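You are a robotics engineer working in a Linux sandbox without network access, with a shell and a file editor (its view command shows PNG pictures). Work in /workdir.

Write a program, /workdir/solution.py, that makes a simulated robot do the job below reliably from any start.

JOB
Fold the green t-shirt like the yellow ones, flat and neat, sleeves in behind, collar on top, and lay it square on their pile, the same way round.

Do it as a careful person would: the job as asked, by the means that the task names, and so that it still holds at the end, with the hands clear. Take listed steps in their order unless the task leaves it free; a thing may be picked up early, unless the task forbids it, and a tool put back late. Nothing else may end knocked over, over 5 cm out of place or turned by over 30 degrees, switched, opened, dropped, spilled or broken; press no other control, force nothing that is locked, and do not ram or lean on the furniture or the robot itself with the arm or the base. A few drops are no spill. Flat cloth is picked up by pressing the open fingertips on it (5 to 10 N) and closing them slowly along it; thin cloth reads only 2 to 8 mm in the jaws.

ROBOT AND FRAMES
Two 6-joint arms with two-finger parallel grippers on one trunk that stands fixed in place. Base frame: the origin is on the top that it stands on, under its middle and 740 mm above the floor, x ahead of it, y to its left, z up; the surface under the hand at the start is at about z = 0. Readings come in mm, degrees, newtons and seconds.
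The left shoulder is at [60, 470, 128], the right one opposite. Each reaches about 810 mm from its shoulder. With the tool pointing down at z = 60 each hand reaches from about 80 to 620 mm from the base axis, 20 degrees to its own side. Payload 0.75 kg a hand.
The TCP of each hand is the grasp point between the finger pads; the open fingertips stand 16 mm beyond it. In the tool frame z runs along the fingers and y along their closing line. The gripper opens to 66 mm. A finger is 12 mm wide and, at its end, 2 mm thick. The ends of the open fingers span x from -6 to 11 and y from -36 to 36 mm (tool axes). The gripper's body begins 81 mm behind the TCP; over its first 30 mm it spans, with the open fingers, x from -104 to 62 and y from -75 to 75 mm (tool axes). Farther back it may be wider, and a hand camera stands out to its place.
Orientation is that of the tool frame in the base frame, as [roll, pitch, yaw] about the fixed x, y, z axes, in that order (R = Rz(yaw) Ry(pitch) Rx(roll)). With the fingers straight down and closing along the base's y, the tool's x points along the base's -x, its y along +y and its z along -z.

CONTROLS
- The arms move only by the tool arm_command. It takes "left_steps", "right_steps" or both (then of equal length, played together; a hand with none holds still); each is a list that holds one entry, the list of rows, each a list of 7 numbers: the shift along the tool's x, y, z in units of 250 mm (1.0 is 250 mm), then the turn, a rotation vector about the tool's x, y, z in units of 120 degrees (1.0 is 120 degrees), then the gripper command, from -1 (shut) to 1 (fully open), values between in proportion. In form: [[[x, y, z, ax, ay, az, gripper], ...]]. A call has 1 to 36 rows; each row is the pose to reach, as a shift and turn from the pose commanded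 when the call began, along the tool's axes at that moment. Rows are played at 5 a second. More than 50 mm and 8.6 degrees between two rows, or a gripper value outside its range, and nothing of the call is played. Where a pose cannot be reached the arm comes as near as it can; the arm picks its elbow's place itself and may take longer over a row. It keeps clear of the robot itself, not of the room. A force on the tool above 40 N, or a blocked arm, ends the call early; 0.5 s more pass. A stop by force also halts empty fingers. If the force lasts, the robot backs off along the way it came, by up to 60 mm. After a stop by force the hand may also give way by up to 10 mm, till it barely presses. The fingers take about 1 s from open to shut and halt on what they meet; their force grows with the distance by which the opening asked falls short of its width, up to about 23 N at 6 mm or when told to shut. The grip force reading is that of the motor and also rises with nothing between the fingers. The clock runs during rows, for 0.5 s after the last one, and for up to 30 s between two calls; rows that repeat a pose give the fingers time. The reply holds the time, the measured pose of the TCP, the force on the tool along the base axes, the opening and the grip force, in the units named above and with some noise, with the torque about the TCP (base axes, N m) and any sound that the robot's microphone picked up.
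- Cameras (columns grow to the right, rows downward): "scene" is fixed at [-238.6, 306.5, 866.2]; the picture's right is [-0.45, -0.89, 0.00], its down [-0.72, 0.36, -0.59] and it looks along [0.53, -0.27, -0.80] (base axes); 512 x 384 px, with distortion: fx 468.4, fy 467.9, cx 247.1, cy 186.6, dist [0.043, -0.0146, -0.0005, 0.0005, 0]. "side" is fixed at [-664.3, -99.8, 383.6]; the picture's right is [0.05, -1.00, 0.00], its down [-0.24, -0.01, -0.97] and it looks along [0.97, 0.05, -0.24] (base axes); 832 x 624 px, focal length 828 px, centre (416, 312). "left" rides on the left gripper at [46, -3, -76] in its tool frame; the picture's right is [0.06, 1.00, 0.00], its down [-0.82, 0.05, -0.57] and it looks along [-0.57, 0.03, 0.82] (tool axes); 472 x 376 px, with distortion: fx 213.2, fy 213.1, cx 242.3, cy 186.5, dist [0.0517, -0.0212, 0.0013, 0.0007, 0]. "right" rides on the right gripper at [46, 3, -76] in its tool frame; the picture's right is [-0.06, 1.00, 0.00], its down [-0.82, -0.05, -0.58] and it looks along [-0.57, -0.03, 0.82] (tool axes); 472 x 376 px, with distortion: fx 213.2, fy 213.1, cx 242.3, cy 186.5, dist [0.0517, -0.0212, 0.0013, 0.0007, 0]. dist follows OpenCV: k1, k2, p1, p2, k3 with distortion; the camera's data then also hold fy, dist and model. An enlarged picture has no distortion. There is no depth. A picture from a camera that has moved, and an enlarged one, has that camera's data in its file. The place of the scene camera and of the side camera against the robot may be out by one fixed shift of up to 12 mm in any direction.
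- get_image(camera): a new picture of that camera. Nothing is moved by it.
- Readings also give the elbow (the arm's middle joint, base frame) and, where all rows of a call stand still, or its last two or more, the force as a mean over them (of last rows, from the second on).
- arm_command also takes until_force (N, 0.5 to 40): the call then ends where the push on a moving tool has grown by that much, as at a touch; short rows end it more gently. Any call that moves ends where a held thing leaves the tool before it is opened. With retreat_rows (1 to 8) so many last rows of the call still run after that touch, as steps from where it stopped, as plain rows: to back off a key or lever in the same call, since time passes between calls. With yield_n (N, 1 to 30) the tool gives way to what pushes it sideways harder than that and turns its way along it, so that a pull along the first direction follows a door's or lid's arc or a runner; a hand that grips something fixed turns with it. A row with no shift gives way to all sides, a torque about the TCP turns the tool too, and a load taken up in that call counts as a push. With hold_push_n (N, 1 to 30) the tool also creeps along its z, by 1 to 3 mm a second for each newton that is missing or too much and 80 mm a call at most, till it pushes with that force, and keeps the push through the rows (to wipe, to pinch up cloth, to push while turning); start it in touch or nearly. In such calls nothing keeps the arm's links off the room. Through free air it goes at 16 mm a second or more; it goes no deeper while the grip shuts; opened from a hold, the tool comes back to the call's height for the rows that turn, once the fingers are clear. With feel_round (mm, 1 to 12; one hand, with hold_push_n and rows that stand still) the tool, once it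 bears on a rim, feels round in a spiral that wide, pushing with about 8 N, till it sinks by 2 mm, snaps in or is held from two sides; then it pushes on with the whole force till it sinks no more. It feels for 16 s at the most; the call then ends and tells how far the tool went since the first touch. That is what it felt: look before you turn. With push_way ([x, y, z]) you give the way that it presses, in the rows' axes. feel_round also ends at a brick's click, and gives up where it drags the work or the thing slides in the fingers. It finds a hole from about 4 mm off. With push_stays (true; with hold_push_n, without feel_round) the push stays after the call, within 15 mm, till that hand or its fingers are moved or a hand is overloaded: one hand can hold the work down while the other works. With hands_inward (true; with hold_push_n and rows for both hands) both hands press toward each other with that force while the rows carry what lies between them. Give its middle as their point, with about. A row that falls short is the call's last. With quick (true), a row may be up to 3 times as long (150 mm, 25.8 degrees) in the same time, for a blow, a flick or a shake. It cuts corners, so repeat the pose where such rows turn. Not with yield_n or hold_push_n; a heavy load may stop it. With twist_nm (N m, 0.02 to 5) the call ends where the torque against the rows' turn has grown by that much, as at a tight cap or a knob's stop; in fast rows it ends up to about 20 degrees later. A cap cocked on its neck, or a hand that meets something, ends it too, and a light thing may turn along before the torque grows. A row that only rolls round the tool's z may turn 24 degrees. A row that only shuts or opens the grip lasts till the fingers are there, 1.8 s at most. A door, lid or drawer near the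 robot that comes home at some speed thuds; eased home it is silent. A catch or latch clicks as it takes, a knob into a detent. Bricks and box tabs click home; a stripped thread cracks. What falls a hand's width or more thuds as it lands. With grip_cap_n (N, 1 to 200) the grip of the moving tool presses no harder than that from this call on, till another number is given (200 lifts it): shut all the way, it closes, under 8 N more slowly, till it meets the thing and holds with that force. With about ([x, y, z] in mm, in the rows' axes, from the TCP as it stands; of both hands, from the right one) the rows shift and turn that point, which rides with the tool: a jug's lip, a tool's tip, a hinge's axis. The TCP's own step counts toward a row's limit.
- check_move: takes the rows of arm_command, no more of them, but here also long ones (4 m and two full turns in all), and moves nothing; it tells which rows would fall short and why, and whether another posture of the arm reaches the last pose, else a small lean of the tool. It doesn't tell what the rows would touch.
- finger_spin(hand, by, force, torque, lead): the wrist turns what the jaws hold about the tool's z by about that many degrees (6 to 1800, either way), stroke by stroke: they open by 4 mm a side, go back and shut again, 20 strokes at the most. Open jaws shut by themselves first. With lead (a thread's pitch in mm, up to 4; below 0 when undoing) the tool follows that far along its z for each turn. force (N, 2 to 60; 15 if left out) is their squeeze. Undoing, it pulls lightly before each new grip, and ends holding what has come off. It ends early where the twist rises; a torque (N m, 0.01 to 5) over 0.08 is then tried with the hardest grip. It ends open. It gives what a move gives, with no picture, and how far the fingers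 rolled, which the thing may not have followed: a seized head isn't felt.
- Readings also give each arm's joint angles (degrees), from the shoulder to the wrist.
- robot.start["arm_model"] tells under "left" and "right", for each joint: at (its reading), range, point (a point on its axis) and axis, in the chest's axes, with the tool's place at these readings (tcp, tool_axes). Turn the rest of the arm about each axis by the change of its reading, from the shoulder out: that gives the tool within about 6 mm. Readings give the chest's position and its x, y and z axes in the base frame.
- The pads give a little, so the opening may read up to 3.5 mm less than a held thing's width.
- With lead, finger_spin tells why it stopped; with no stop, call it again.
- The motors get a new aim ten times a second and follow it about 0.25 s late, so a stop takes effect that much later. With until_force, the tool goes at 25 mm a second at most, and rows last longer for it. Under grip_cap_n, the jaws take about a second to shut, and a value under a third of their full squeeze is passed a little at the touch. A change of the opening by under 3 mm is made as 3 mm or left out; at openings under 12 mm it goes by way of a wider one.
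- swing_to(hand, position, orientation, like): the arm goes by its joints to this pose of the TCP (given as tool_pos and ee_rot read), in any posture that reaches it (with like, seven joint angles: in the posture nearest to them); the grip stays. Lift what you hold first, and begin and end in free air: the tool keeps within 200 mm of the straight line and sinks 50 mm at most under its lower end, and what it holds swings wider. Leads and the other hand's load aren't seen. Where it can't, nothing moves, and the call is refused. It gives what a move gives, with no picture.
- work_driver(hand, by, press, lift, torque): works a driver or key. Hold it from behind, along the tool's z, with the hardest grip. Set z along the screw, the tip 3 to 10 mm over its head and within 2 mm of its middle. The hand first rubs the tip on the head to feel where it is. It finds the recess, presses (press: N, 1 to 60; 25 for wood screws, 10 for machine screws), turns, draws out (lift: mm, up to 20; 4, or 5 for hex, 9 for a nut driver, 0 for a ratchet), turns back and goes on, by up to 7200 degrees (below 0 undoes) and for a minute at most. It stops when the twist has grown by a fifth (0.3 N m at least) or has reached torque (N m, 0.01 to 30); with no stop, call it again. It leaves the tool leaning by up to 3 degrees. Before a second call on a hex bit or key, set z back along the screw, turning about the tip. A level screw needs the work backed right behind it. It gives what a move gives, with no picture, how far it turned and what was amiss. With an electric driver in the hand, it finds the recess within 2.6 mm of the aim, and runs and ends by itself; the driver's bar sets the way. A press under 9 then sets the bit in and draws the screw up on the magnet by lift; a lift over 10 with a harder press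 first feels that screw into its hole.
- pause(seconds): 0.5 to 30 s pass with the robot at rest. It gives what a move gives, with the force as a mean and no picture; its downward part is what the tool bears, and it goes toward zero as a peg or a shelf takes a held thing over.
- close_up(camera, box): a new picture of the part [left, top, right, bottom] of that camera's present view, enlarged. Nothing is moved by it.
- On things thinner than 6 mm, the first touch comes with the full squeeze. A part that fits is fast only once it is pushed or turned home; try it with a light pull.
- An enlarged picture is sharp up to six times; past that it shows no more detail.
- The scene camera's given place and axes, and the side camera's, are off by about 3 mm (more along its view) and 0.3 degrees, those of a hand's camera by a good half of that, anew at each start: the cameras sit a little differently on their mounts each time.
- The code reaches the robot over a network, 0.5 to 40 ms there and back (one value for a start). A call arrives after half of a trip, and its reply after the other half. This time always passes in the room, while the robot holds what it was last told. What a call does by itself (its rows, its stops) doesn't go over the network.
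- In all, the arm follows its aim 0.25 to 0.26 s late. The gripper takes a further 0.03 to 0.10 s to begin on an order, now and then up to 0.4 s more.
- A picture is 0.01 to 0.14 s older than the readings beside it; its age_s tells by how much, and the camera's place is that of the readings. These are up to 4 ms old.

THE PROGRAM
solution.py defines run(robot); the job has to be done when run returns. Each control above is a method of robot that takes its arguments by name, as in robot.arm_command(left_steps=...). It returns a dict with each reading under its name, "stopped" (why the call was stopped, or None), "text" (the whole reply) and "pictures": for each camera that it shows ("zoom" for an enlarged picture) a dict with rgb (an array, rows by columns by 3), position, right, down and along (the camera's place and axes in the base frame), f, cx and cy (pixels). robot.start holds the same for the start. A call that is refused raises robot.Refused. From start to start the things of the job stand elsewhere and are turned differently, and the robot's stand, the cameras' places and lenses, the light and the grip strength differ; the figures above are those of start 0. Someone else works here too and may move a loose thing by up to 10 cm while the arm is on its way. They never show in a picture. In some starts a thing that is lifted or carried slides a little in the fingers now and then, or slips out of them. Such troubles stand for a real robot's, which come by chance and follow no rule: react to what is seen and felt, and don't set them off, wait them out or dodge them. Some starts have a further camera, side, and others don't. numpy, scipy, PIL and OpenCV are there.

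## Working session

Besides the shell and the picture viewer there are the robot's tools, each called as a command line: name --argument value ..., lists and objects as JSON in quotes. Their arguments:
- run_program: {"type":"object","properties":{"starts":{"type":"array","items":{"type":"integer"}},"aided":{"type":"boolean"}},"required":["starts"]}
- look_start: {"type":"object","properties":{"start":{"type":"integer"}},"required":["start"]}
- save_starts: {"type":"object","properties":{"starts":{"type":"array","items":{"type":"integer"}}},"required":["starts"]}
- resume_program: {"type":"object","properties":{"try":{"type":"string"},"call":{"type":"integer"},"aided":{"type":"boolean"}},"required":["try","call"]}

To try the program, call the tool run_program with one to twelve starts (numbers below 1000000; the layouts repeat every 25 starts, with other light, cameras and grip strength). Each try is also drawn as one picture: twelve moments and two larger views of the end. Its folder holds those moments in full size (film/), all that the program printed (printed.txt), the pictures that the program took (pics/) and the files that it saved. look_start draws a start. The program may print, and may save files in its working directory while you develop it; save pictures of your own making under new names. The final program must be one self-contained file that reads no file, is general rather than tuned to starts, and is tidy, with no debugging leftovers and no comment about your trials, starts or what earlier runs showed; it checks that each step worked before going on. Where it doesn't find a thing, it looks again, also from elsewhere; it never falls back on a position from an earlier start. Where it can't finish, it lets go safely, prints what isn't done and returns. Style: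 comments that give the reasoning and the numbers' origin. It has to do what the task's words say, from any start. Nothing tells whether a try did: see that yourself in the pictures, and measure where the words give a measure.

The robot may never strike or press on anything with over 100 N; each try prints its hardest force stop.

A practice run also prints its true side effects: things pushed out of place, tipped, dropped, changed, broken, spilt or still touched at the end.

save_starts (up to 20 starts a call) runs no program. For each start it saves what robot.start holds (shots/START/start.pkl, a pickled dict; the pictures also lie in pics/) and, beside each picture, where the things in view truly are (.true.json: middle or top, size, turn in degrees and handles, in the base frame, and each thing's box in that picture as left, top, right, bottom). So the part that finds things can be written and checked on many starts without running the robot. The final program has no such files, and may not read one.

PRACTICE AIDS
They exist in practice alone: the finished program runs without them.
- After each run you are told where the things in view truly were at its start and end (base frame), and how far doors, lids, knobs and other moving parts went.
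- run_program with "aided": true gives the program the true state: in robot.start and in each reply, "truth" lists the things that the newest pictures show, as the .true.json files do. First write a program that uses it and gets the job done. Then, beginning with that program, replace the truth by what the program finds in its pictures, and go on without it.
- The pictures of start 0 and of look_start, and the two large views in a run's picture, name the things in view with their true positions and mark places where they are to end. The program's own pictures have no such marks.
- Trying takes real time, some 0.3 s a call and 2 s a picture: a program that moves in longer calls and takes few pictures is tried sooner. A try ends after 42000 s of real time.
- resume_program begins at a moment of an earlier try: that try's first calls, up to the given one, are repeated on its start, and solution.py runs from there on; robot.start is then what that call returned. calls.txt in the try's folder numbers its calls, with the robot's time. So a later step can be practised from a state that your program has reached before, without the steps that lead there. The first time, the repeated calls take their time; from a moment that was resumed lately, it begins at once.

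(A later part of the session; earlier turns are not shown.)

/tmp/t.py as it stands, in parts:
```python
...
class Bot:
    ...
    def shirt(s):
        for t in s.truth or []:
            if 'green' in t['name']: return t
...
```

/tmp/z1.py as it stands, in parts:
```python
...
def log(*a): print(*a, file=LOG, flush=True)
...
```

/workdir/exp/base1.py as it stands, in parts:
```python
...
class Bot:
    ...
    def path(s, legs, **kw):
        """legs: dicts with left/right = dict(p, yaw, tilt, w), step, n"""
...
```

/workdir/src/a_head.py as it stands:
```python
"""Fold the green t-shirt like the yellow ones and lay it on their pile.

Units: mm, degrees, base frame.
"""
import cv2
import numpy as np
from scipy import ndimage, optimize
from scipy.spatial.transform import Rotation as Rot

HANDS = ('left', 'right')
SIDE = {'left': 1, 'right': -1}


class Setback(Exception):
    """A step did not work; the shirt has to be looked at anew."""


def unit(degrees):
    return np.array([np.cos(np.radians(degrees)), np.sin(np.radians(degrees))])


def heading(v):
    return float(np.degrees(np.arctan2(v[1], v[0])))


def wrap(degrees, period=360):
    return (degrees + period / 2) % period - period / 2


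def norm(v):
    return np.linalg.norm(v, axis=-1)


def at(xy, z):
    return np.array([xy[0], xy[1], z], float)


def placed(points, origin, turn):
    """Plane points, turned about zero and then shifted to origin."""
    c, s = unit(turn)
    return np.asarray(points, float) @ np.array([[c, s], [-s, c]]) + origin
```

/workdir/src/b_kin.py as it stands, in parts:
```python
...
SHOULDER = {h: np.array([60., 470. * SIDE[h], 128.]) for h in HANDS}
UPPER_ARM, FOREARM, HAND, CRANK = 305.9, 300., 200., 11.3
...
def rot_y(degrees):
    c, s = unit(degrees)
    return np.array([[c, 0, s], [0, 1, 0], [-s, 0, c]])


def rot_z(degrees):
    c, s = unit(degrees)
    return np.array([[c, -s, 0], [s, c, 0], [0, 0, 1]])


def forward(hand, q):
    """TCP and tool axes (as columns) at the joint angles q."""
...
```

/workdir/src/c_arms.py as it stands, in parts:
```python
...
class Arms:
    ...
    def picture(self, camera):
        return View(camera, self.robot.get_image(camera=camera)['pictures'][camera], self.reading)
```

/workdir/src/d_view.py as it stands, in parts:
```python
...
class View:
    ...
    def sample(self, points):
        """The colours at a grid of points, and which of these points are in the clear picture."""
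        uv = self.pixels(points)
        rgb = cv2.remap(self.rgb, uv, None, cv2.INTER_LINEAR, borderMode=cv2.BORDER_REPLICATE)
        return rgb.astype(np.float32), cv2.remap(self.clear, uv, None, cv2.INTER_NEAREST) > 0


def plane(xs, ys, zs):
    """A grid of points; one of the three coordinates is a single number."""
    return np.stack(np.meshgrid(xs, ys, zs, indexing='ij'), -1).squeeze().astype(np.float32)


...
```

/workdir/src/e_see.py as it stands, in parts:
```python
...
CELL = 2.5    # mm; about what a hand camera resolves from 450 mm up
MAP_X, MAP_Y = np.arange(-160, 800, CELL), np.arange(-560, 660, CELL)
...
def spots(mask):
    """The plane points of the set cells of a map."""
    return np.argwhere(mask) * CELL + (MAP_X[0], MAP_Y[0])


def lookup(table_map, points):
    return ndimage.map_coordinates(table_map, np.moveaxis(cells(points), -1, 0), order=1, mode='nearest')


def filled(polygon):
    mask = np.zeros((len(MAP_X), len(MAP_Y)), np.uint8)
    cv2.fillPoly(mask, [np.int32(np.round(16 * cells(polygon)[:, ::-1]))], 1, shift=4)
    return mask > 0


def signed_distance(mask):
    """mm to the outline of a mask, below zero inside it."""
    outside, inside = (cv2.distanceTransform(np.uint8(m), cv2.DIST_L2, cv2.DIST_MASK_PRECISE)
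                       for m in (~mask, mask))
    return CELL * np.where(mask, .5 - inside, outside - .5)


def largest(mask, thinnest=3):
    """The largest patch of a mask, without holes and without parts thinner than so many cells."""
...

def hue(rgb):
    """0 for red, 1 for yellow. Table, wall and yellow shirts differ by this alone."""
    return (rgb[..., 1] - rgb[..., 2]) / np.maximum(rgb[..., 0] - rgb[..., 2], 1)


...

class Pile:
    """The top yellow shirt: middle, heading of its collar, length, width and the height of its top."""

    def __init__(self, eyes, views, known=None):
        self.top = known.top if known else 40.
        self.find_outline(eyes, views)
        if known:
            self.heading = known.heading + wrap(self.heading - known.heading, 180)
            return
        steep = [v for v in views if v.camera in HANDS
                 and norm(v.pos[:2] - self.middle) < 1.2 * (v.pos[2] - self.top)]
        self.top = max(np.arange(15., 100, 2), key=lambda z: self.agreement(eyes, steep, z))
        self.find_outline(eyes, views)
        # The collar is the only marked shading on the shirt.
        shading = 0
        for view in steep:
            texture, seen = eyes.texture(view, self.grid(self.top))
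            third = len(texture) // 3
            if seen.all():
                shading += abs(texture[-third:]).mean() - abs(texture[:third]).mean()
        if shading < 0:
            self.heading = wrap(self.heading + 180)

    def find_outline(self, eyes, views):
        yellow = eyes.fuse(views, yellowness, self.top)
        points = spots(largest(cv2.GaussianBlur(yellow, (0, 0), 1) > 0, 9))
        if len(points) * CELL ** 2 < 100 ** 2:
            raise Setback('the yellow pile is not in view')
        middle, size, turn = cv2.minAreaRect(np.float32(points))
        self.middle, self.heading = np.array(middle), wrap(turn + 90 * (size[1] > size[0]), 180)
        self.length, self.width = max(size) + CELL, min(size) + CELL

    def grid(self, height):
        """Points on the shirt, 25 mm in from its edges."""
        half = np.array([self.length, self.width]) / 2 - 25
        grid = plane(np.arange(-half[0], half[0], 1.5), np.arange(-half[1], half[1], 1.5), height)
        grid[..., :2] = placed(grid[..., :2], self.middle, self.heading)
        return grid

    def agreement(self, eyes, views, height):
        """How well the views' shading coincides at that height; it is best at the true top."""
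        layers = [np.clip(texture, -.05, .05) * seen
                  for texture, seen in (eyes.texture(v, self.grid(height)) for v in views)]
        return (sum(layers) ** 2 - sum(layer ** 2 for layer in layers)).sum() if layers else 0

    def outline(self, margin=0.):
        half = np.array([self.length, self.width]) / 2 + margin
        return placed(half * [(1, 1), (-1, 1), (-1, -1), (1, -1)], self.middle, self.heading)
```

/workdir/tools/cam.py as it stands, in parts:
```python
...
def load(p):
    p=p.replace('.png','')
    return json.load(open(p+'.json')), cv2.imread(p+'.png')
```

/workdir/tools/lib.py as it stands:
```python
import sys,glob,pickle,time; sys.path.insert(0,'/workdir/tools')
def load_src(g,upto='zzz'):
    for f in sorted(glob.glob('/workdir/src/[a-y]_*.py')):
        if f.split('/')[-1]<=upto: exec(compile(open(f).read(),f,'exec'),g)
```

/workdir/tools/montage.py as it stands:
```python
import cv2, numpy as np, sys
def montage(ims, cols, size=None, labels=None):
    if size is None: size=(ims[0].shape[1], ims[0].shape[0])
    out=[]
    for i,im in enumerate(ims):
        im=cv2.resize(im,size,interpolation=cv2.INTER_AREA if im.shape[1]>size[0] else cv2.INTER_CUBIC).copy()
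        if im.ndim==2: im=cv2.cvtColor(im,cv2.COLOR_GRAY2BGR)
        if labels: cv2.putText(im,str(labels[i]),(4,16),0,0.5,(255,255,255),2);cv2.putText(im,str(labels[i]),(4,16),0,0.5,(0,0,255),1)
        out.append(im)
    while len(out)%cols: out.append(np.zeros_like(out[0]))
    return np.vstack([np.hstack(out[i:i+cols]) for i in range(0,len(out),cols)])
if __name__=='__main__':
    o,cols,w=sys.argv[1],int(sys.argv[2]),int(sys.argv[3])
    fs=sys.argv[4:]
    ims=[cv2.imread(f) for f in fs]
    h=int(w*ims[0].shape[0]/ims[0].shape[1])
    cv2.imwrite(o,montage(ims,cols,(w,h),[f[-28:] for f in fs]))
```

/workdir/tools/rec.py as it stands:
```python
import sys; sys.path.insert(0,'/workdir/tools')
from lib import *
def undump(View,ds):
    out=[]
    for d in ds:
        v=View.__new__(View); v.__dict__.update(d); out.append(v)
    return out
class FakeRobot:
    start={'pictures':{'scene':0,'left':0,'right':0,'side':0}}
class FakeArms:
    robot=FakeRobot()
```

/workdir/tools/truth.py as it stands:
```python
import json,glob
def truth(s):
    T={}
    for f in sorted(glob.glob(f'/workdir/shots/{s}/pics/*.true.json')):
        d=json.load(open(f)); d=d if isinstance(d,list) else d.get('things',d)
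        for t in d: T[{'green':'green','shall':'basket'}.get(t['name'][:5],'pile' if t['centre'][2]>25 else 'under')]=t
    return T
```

View /workdir/view/a.png

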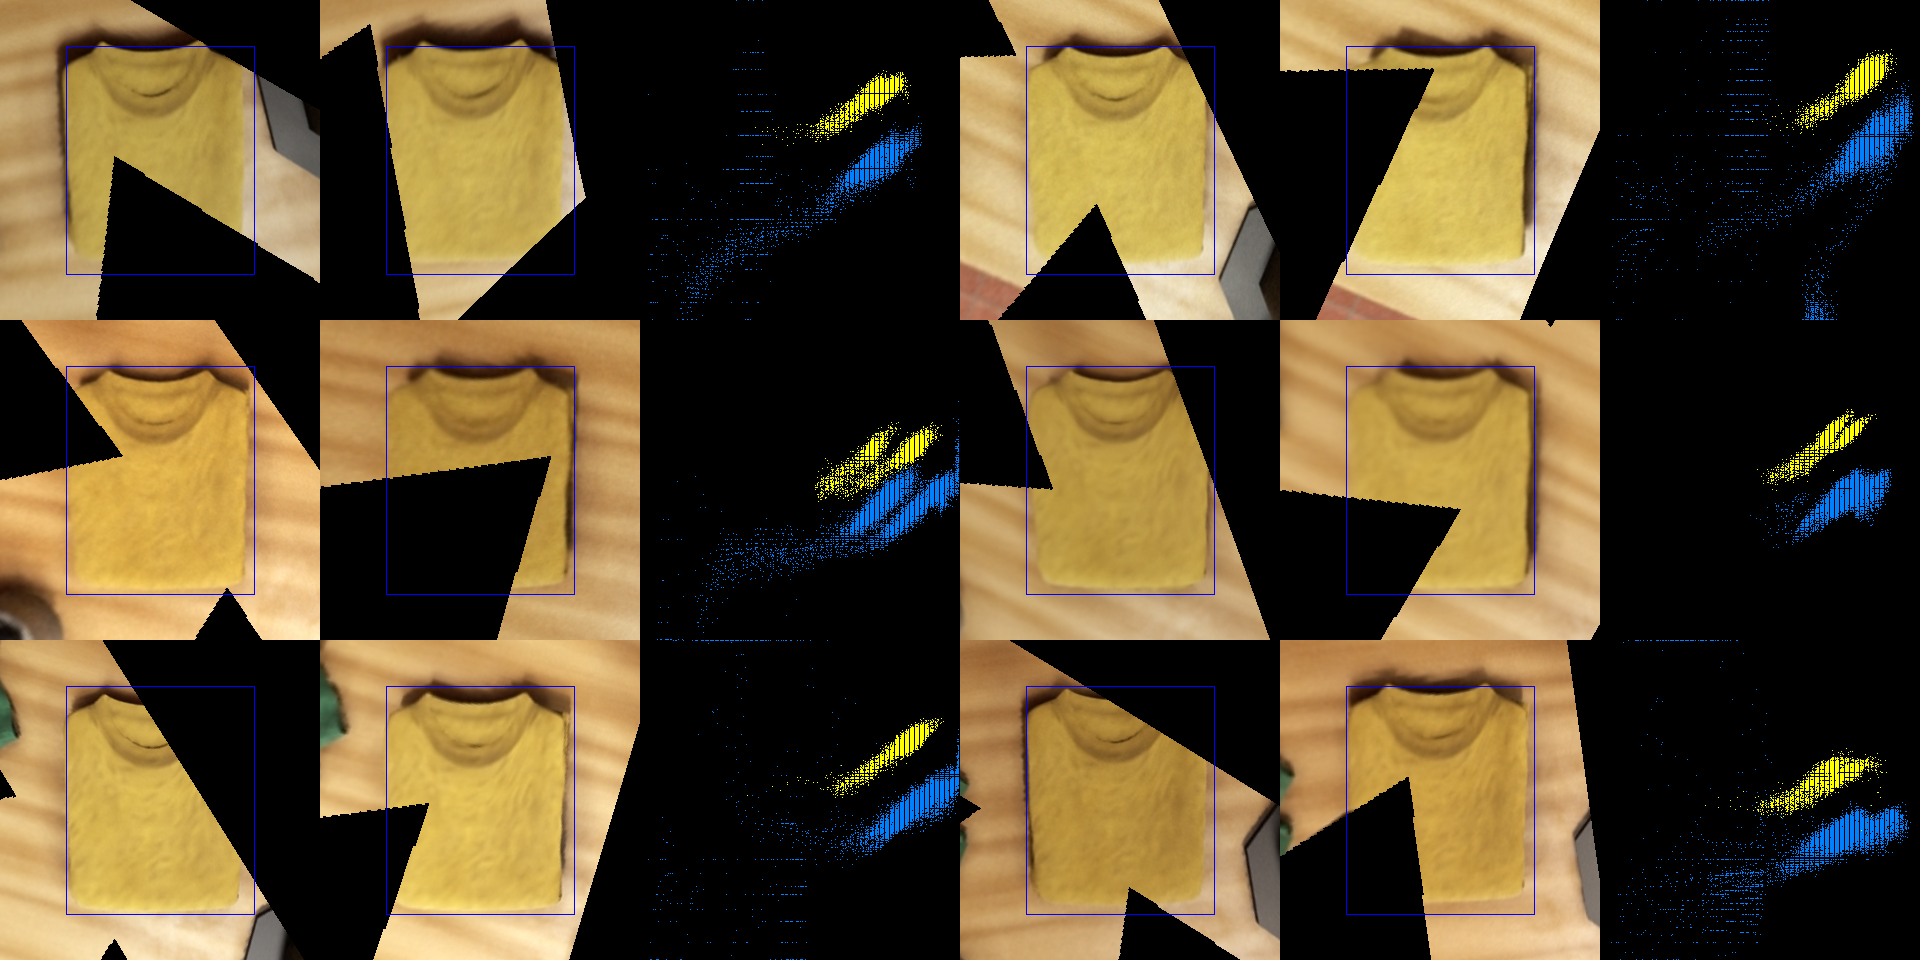

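```bash
cd /workdir && python3 - <<'EOF'
import re
p='src/e_see.py'; s=open(p).read()
a=s.index('def hue(rgb):'); b=s.index('class Pile:')
new='''def tone(rgb):
    """Hue (0 red, 1 yellow), less its rise with brightness. It parts table, wall and yellow shirts."""
    return (rgb[..., 1] - rgb[..., 2]) / np.maximum(rgb[..., 0] - rgb[..., 2], 1) - 0.0016 * rgb[..., 0]


def saturation(rgb):
    return 1 - rgb.min(-1) / np.maximum(rgb.max(-1), 1)


def table_look(view):
    """Tone and saturation of the table in a view: cast and exposure differ from picture to picture."""
    rgb, seen = view.sample(plane(np.arange(-50, 560, 10), np.arange(-400, 400, 10), 0))
    wood = rgb[seen & (saturation(rgb) > .3) & (rgb[..., 0] > np.maximum(rgb[..., 1], 100))]
    # Below the median, since a part of these samples may lie on the yellow shirts.
    return (np.percentile(tone(wood), 40), np.median(saturation(wood))) if len(wood) > 50 else None


def greenness(rgb, table=None):
    """+1 on the shirt, -1 off it: nothing else on the table is more green than both red and blue."""
    excess = (rgb[..., 1] - np.maximum(rgb[..., 0], rgb[..., 2] + 3)) / (rgb[..., 1] + 10)
    return np.clip(excess / 0.08, -1, 1)


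def yellowness(rgb, table):
    """The yellow shirts' tone lies 0.13 to 0.2 above the table's; dark pixels have no sure tone."""
    score = np.clip((tone(rgb) - table[0] - 0.08) / 0.03, -1, 1)
    vivid = (saturation(rgb) > 0.65 * table[1]) & (rgb[..., 0] > np.maximum(rgb[..., 1], 110))
    return np.where(vivid, score, -1)


def paleness(rgb, table):
    """The basket has less than half the table's saturation."""
    return np.where((saturation(rgb) < 0.62 * table[1]) & (rgb[..., 0] >= rgb[..., 1] - 5), 1., -1.)


def bareness(rgb, table):
    """The wall's tone lies 0.12 below the table's, and the wall is darker."""
    return np.clip((tone(rgb) + 0.0016 * (rgb[..., 0] - 200) - table[0] + 0.12) / 0.04, -1, 1)


def fuse(views, measure, height):
    """A map of a measure (-1 to 1) on the level plane at that height; 0 where nothing was seen."""
    grid = plane(MAP_X, MAP_Y, height)
    total, weights = np.zeros(grid.shape[:2], np.float32), 1e-5
    for view in views:
        table = table_look(view)
        if table is None and measure is not greenness:
            continue
        rgb, seen = view.sample(grid)
        score = measure(rgb, table)
        # The robot is black or dark grey: it hides the table rather than tells about it.
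        bright = rgb.max(-1)
        robot = (bright < 30) | ((bright < 110) & (saturation(rgb) < .3)) | (rgb[..., 2] > rgb[..., 1])
        seen &= ~(robot & (score < .5))
        # Near and steep views count most: they are the sharpest and err least with height.
        ray = grid - np.float32(view.pos)
        far2 = (ray * ray).sum(-1)
        weight = seen * (view.focal[0] ** 2 * ray[..., 2] ** 4 / far2 ** 3) ** 1.5
        total, weights = total + weight * score, weights + weight
    return np.float32(total / weights)


def far_edge(views):
    """x of the table's far edge, where the wall begins."""
    profile = fuse(views, bareness, 0)[:, abs(MAP_Y + 80) < 260].mean(1)
    return MAP_X[np.cumsum(profile * (MAP_X > 350)).argmax()]


def shading(view, grid):
    """Fine shading without the overall brightness, and where it is in view."""
    rgb, seen = view.sample(grid)
    light = np.log(rgb.sum(-1) + 20)
    return cv2.GaussianBlur(light, (0, 0), 1) - cv2.GaussianBlur(light, (0, 0), 4), seen


'''
pile='''class Pile:
    """The top yellow shirt: middle, heading of its collar, length, width and the height of its top."""

    def __init__(self, views, known=None):
        self.top = known.top if known else 40.
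        self.find_outline(views)
        if known:
            self.heading = known.heading + wrap(self.heading - known.heading, 180)
            return
        steep = [v for v in views if v.camera in HANDS
                 and norm(v.pos[:2] - self.middle) < 1.2 * (v.pos[2] - self.top)]
        self.top = max(np.arange(15., 100, 2), key=lambda z: self.agreement(steep, z))
        self.find_outline(views)
        # The collar is the only marked shading on the shirt.
        marks, count = 0, 1e-3
        for texture, seen in (shading(view, self.grid(self.top)) for view in steep):
            seen = ndimage.binary_erosion(seen, iterations=6, border_value=1)
            marks, count = marks + (abs(texture) * seen).sum(1), count + seen.sum(1)
        ends = np.array_split(marks / count, 3) if steep else [np.zeros(1)] * 3
        if ends[0].mean() > ends[2].mean():
            self.heading = wrap(self.heading + 180)

    def find_outline(self, views):
        yellow = fuse(views, yellowness, self.top)
        core = largest(cv2.GaussianBlur(yellow, (0, 0), 1) > 0, 15)
        # The core is free of streaks of light grain; the collar's tips lie within 15 mm of it.
        points = spots(largest((yellow > 0) & (signed_distance(core) < 15)))
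        if len(points) * CELL ** 2 < 100 ** 2:
            raise Setback('the yellow pile is not in view')
        _, size, turn = cv2.minAreaRect(np.float32(spots(core)))
        self.heading = wrap(turn + 90 * (size[1] > size[0]), 180)
        low, high = np.percentile(placed(points, 0, -self.heading), (.3, 99.7), axis=0)
        self.middle = placed((low + high) / 2, 0, self.heading)
        self.length, self.width = high - low + CELL

    def grid(self, height):
        """Points on the shirt, 25 mm in from its edges."""
        half = np.array([self.length, self.width]) / 2 - 25
        grid = plane(np.arange(-half[0], half[0], 1.5), np.arange(-half[1], half[1], 1.5), height)
        grid[..., :2] = placed(grid[..., :2], self.middle, self.heading)
        return grid

    def agreement(self, views, height):
        """How well the views' shading coincides at that height; it is best at the true top."""
        layers = [np.clip(texture, -.05, .05) * seen
                  for texture, seen in (shading(v, self.grid(height)) for v in views)]
        return (sum(layers) ** 2 - sum(layer ** 2 for layer in layers)).sum() if layers else 0

    def outline(self, margin=0.):
        half = np.array([self.length, self.width]) / 2 + margin
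        return placed(half * [(1, 1), (-1, 1), (-1, -1), (1, -1)], self.middle, self.heading)
'''
open(p,'w').write(s[:a]+new+pile)
EOF
cat > /tmp/t6.py <<'EOF'
import sys; sys.path.insert(0,'/workdir/tools')
from rec import *; load_src(globals())
from montage import montage
from truth import truth
np.set_printoptions(precision=1,suppress=True,linewidth=220)
ims=[]
def show(m): return np.uint8(np.clip(m*127+128,0,255))[::-1,::-1]
for s in map(int,sys.argv[1:]):
    d,err,far=pickle.load(open(f'/tmp/cal{s}.pkl','rb')); V=undump(View,d)
    y=fuse(V,yellowness,38); g=fuse(V,greenness,20); p=fuse(V,paleness,55)
    ims.append(np.dstack([show(p),show(g),show(y)]))
    tp=truth(s).get('pile') or dict(centre=[58,-198],yaw=-68); p=Pile(V)
    print(s,far,far_edge(V),placed(p.middle-tp['centre'][:2],0,-p.heading),round(p.heading-tp['yaw']-90,1),round(p.length),round(p.width),p.top)
cv2.imwrite('view/a.png',montage(ims,4,None,sys.argv[1:]))
EOF
python3 /tmp/t6.py 3 4 6 7 10 11 13 16 17 20 24 27
```

```text
3 587.5 587.5 [3.5 4.7] 2.1 221 179 39.0
4 632.5 630.0 [-11.9  -2.6] -0.2 229 181 41.0
6 677.5 680.0 [-3.3  3.5] -1.5 224 180 37.0
7 630.0 630.0 [-4.9 -2. ] 1.3 219 182 33.0
10 682.5 682.5 [-2.9  3.2] -2.5 219 184 35.0
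11 680.0 682.5 [-2.   1.4] -1.3 218 182 35.0
13 675.0 675.0 [-5.9  6.3] -2.2 218 182 35.0
16 677.5 675.0 [-11.5   2.2] 1.8 224 180 37.0
17 632.5 632.5 [1.2 6.1] -1.5 214 181 37.0
20 637.5 637.5 [2.  4.8] -2.1 215 181 33.0
24 682.5 685.0 [-2.1  0.5] -1.5 218 182 37.0
27 687.5 687.5 [2.3 0.7] 2.2 217 181 35.0
```

View /workdir/view/a.png

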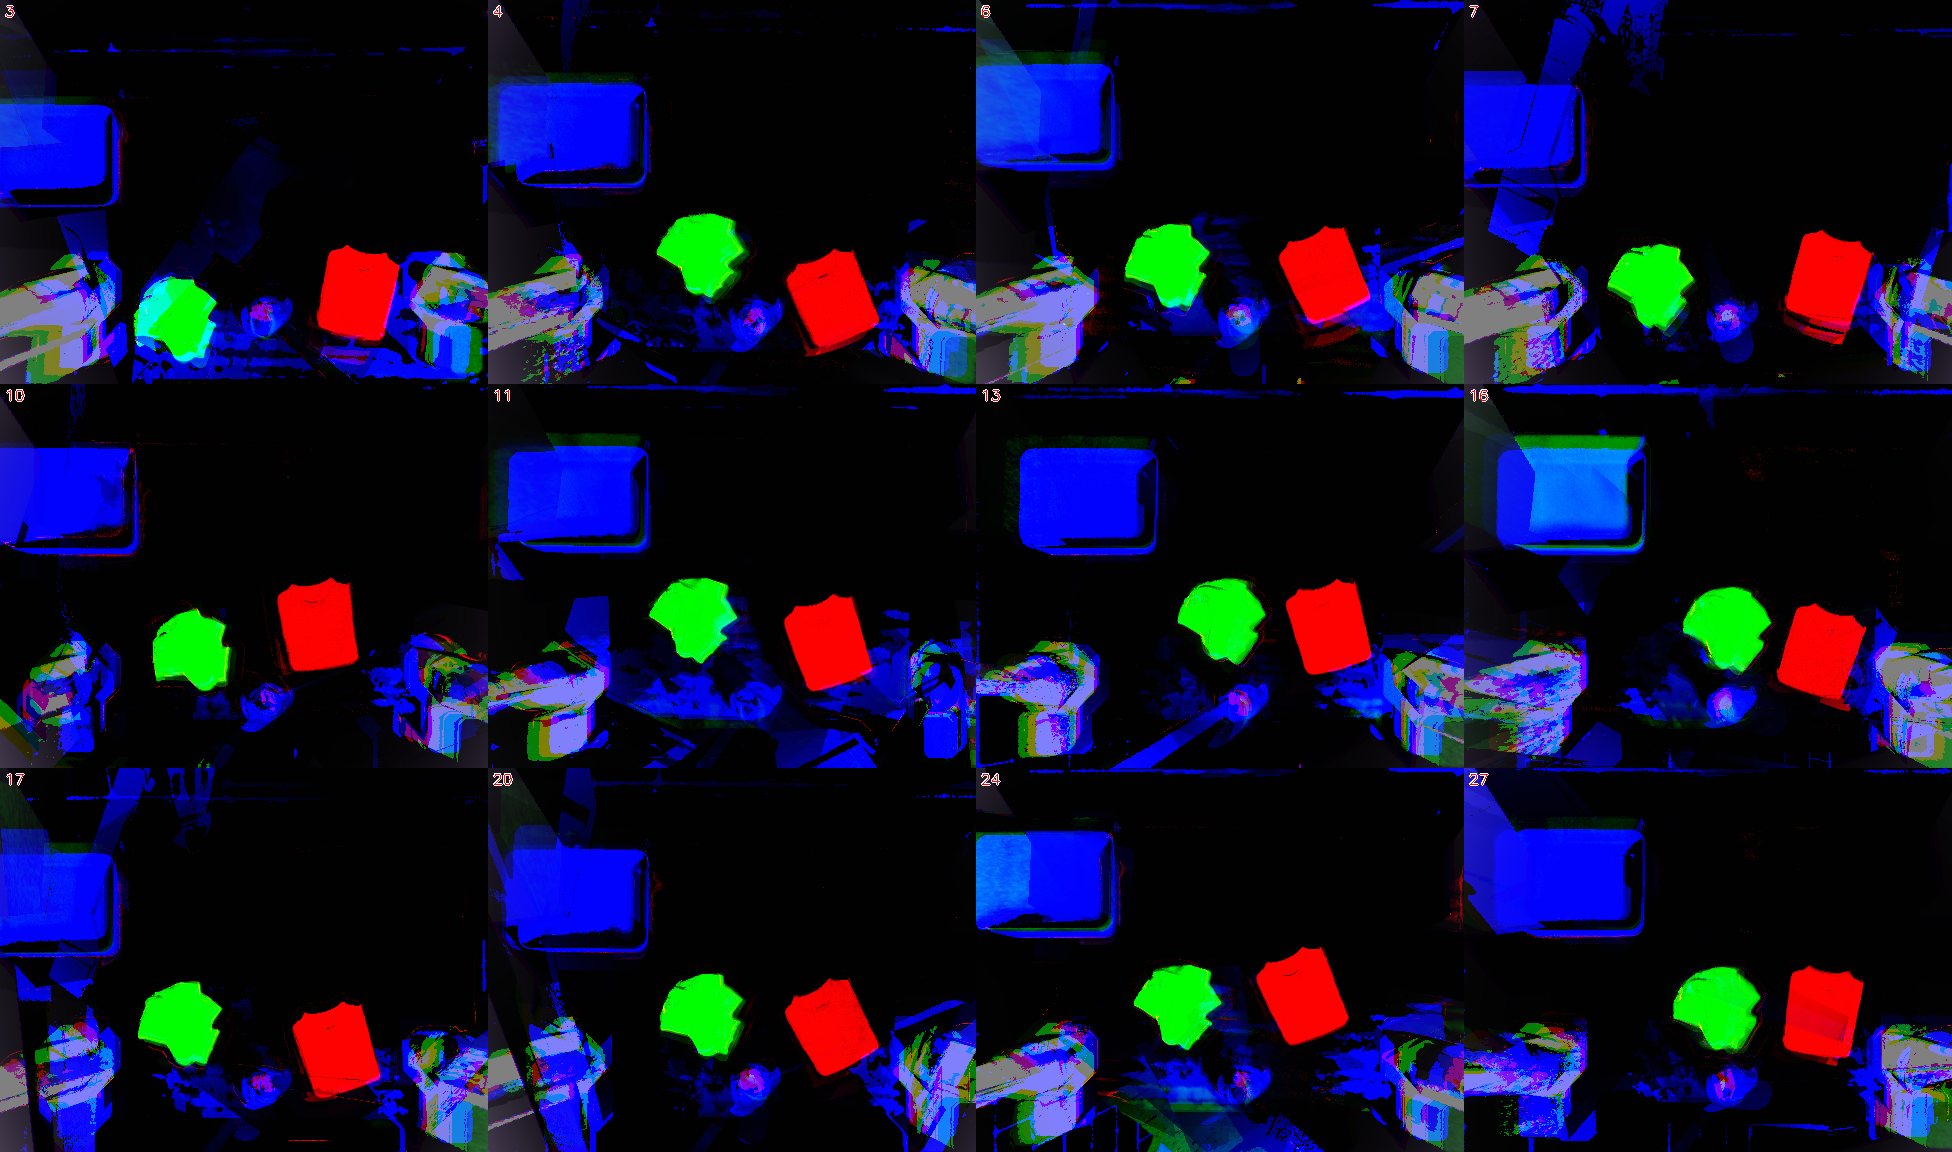

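```bash
cd /workdir && python3 - <<'EOF'
p='src/e_see.py'; s=open(p).read()
s=s.replace("_, size, turn = cv2.minAreaRect(np.float32(spots(core)))","_, size, turn = cv2.minAreaRect(np.float32(points))")
open(p,'w').write(s)
EOF
cat > src/f_room.py <<'EOF'


# ------------------------------------------------------------------ the room
# Balls (x, y, z, radius in the tool frame) that hold fingers, rail, camera, bracket and wrist.
BALLS = np.array([(0, 0, -8, 24), (0, 22, -48, 24), (0, -22, -48, 24), (0, 48, -100, 30),
                  (0, -48, -100, 30), (36, 0, -100, 32), (-40, 0, -100, 32), (-80, 0, -100, 28),
                  (0, 0, -150, 45), (0, 0, -200, 48)], float)
POST, ARM_FOOT, BASKET_RIM = 50., 115., 75.    # radii and a height, as the cameras show them


def body(hand, q):
    """Middles and radii of the balls round a hand and its forearm at the joint angles q."""
    tcp, axes = forward(hand, q)
    wrist, along = tcp - HAND * axes[:, 2], (rot_z(q[0]) @ rot_y(q[1] + q[2]))[:, 2]
    forearm = wrist - np.outer((60, 120, 180, 240), along)
    return np.vstack([tcp + BALLS[:, :3] @ axes.T, forearm]), np.r_[BALLS[:, 3], [42] * 4]


def gap_between(one, other):
    return (norm(one[0][:, None] - other[0]) - one[1][:, None] - other[1]).min()


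class Room:
    """What the shirt and the hands must keep clear of: wall, basket, pile and the robot's feet."""

    def __init__(self, views):
        self.far, self.pile = far_edge(views), Pile(views)
        self.to_basket = np.full((len(MAP_X), len(MAP_Y)), 1000.)
        self.update(views)

    def update(self, views):
        """Find the basket in these views, and map the free part of the table anew."""
        ahead = (abs(MAP_X - (self.far + 150) / 2) < (self.far - 150) / 2)[:, None]
        pale = np.uint8((fuse(views, paleness, BASKET_RIM - 20) > .3) & ahead)
        patch = largest(cv2.morphologyEx(pale, cv2.MORPH_CLOSE, np.ones((9, 9), np.uint8)), 21)
        if patch.any():
            self.to_basket = signed_distance(filled(cv2.convexHull(np.float32(spots(patch)))[:, 0]))
        table = plane(MAP_X, MAP_Y, 0)[..., :2]
        self.to_pile = signed_distance(filled(self.pile.outline(4)))
        self.free = np.min([self.to_basket, self.to_pile, self.far - table[..., 0], norm(table) - POST]
                           + [norm(table - SHOULDER[h][:2]) - ARM_FOOT for h in HANDS], 0)

    def ground(self, xy):
        """Height of what the cloth lies on at this point."""
        return self.pile.top if lookup(self.to_pile, [xy])[0] < 0 else 0.

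    def clearance(self, balls):
        """How far a body keeps off wall, basket and post, and all but its fingers off pile and table."""
        middles, radii = balls
        xy, z = middles[:, :2], middles[:, 2]
        solid = np.min([self.far + 12 - xy[:, 0], np.maximum(lookup(self.to_basket, xy), z - BASKET_RIM),
                        np.maximum(norm(xy) - POST, z - 130)], 0)
        below = np.minimum(np.maximum(lookup(self.to_pile, xy), z - self.pile.top), z)
        return min((solid - radii).min(), (below - radii)[3:].min())

    def place(self, outline, visits, headings):
        """Origin and heading that give an outline the most room, with its visits in reach.

        A visit is a hand, a point in the outline's frame and that hand's reach there.
        """
        rim = np.vstack([np.linspace(a, b, int(norm(b - a) / 30) + 1, endpoint=False)
                         for a, b in zip(outline, np.roll(outline, -1, 0))])
        origins = plane(np.arange(150, self.far, 7.5), np.arange(-400, 400, 7.5), 0)[..., :2].reshape(-1, 2)
        options = []
        for turn in headings:
            margins = [lookup(self.free, origins[:, None] + placed(rim, 0, turn)).min(1)]
            for hand, point, reach in visits:
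                spot = origins + placed(point, 0, turn)
                # Cloth may brush a thing but a hand must get there: its margins count double.
                margins += [2 * (reach - norm(spot - SHOULDER[hand][:2])), 2 * (self.far - 55 - spot[:, 0]),
                            2 * (lookup(self.to_basket, spot) - 50)]
            score = -special.logsumexp(-np.array(margins) / 10, axis=0)    # a soft minimum
            options.append((score.max(), turn, score.argmax()))
        _, turn, best = max(options)
        return origins[best].astype(float), turn
EOF
sed -i 's/from scipy import ndimage, optimize/from scipy import ndimage, optimize, special/' src/a_head.py
ls runs/006_start22 runs/006_start22/pics | head -40; python3 tools/montage.py view/a.png 3 620 $(ls runs/006_start22/pics/*side.png | tail -6) 
```

```text
runs/006_start22:
calls.txt
film
film.png
log.txt
pics
printed.txt
shots.pkl
solution.py

runs/006_start22/pics:
000_left.json
000_left.png
000_right.json
000_right.png
000_scene.json
000_scene.png
000_side.json
000_side.png
004_left.json
004_left.png
007_left.json
007_left.png
010_scene.json
010_scene.png
011_side.json
011_side.png
012_right.json
012_right.png
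014_scene.json
014_scene.png
015_side.json
015_side.png
016_right.json
016_right.png
018_right.json
018_right.png
021_right.json
021_right.png
032_scene.json
```

View /workdir/view/a.png

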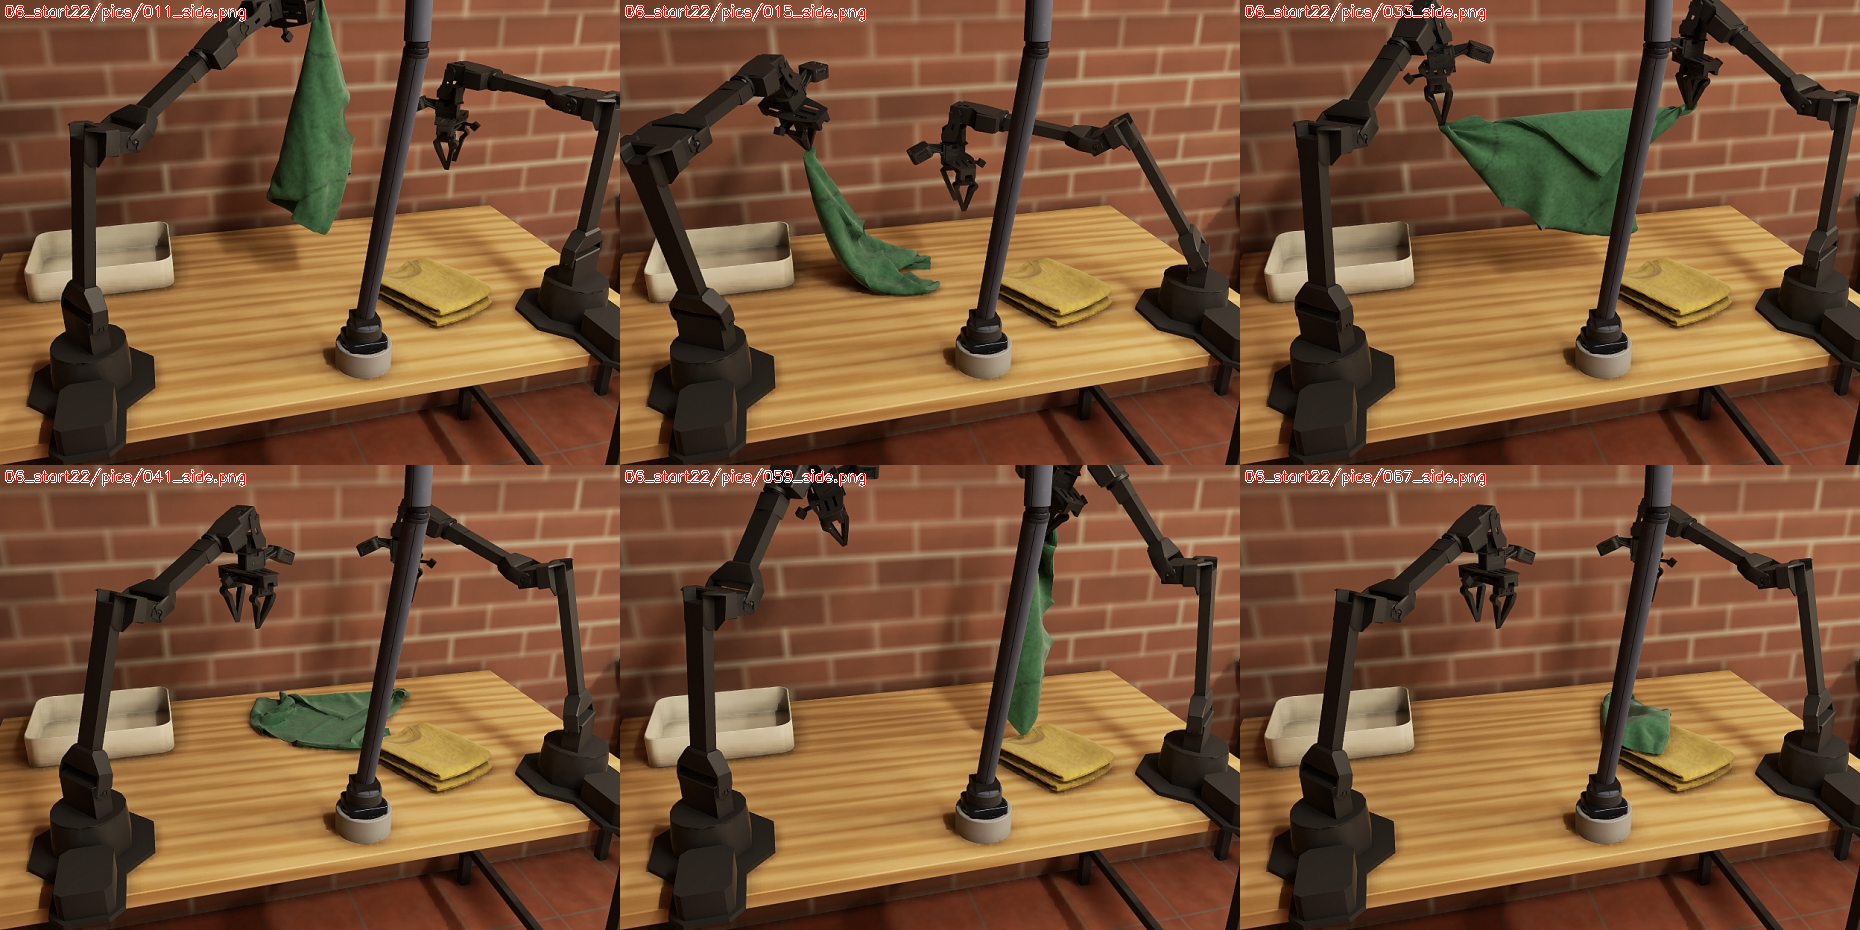

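```bash
cd /workdir && sed -n '/^def pinch/,/^def run/p' runs/006_start22/solution.py | head -80; sed -n '/^def run/,$p' runs/006_start22/solution.py | head -90; grep -h -i "pinch\|stop" runs/006_start*/log.txt | head -50
```

```text
def run(robot):
    b = Bot(robot)
    g = b.g = [t for t in b.truth if 'green' in t['name']][0]
    n, bk = LAYOUTS[tuple(int(v) for v in g['centre'][:2])]
    mode, w, zc, rows = VAR[n]; log(n, VAR[n]); pk = dict(w=w, zc=zc, rows=rows)
    far = bk[0] + 170; by = bk[1] - 155
    tip = np.array(g['own_corners'][3]); d = unit((np.array(g['centre']) - tip)[:2])
    p = tip[:2] + 18 * d
    b.go(left=dict(p=[*p, 180], yaw=near_yaw('left', p, ang(d))), right=dict(p=[380, -330, 250], yaw=50))
    b.pinch({'left': (p, ang(d))}, **pk)
    b.path([dict(left=dict(p=[p[0] + 60, p[1], 200])), dict(left=dict(p=[370, 0, 600], yaw=-57, tilt=100)), dict(n=3, left={})])
    b.look('hang', ('scene', 'side', 'right'))
    C = np.array(b.g['own_corners']); D = np.linalg.norm(C - C[3], axis=1); log('hang dists', D)
    k = 2 if mode == 'direct' else int(np.argmax(D[:2]))
    low = min(C[:, 2])
    b.path([dict(left=dict(p=[380, 0, 600 - max(low, 0)], tilt=90)), dict(left=dict(p=[380, 270, 330], yaw=-45, tilt=30), right=dict(p=[380, -60, 180], yaw=90))])
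    b.look('tail', ('scene', 'side', 'right'))
    C = np.array(b.g['own_corners']); p = C[k, :2] + [0, 18]
    b.pinch({'right': (p, 90)}, **pk)
    mid = np.array([330, by - 90 - D[k] / 2, 400])
    b.path([dict(right=dict(p=[*p, 120])), dict(left=dict(p=mid + [0, D[k] / 2 - 70, 0], yaw=-90), right=dict(p=mid - [0, D[k] / 2 - 70, 0], yaw=90))])
    d = stretch(b, mid, D[k] - 100, D[k] + 60)
    b.look('stretched', ('scene', 'side', 'left', 'right'))
    def both(x, z, d, yc, **k): return dict(left=dict(p=[x, yc + d / 2, z], **k), right=dict(p=[x, yc - d / 2, z], **k))
    b.path([both(200, 400, d, mid[1]), dict(step=35, **both(far - 110, 30, d, mid[1]))])
    b.path([dict(left=dict(w=50), right=dict(w=50)), both(far - 110, 150, d + 20, mid[1])])
    b.survey('laid1')
    if mode == 'direct': return
    C = np.array(b.g['own_corners']); pair = C[:2] if mode == 'hem' else C[2:]
    if pair[0, 1] < pair[1, 1]: pair = pair[::-1]
    T = {}
    for h, c in zip(HANDS, pair):
        u = unit((np.array(b.g['centre']) - c)[:2]); T[h] = (c[:2] + 18 * u, ang(u))
    if np.linalg.norm(pair[0] - pair[1]) < 180: log('too close'); return
    b.go(**{h: dict(p=[*p, 150], yaw=near_yaw(h, p, y)) for h, (p, y) in T.items()})
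    b.pinch(T, **pk)
    d0 = 240 if mode == 'hem' else D[2] - 100
    mid = np.array([330, 30 if mode == 'hem' else by - 90 - D[2] / 2, 480])
    b.path([{h: dict(p=[*p, 130]) for h, (p, y) in T.items()}, dict(left=dict(p=mid + [0, d0 / 2, 0], yaw=-90), right=dict(p=mid - [0, d0 / 2, 0], yaw=90))])
    d = stretch(b, mid, d0, d0 + 180)
    b.look('stretched2', ('scene', 'side', 'left', 'right'))
    if mode == 'hem':
        b.path([both(far - 130, 460, d, 30), dict(step=35, **both(130, 30, d, 70))])
        b.path([dict(left=dict(w=50), right=dict(w=50)), both(130, 150, d + 20, 70)])
    else:
        b.path([both(160, 460, d, mid[1]), dict(step=35, **both(far - 110, 30, d, mid[1]))])
        b.path([dict(left=dict(w=50), right=dict(w=50)), both(far - 110, 150, d + 20, mid[1])])
    b.survey('laid2')
t=39.6 rows 1 dt 1.3 real 26 stopped in row 1 (right hand): the held thing left the tool; the commanded pose is now the measured one
t=7.4 rows 8 dt 3.0 real 110 stopped in row 8 (left hand): the force on the tool passed its limit at 42 N (the readings are from after the stop); the commanded pose is now the measured one
t=31.0 rows 18 dt 3.1 real 120 stopped in row 12 (right hand): the force on the tool passed its limit at 40 N (the readings are from after the stop); the commanded pose is now the measured one
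t=5.9 rows 8 dt 3.5 real 135 stopped in row 8 (left hand): the force on the tool passed its limit at 41 N (the readings are from after the stop); the commanded pose is now the measured one
```

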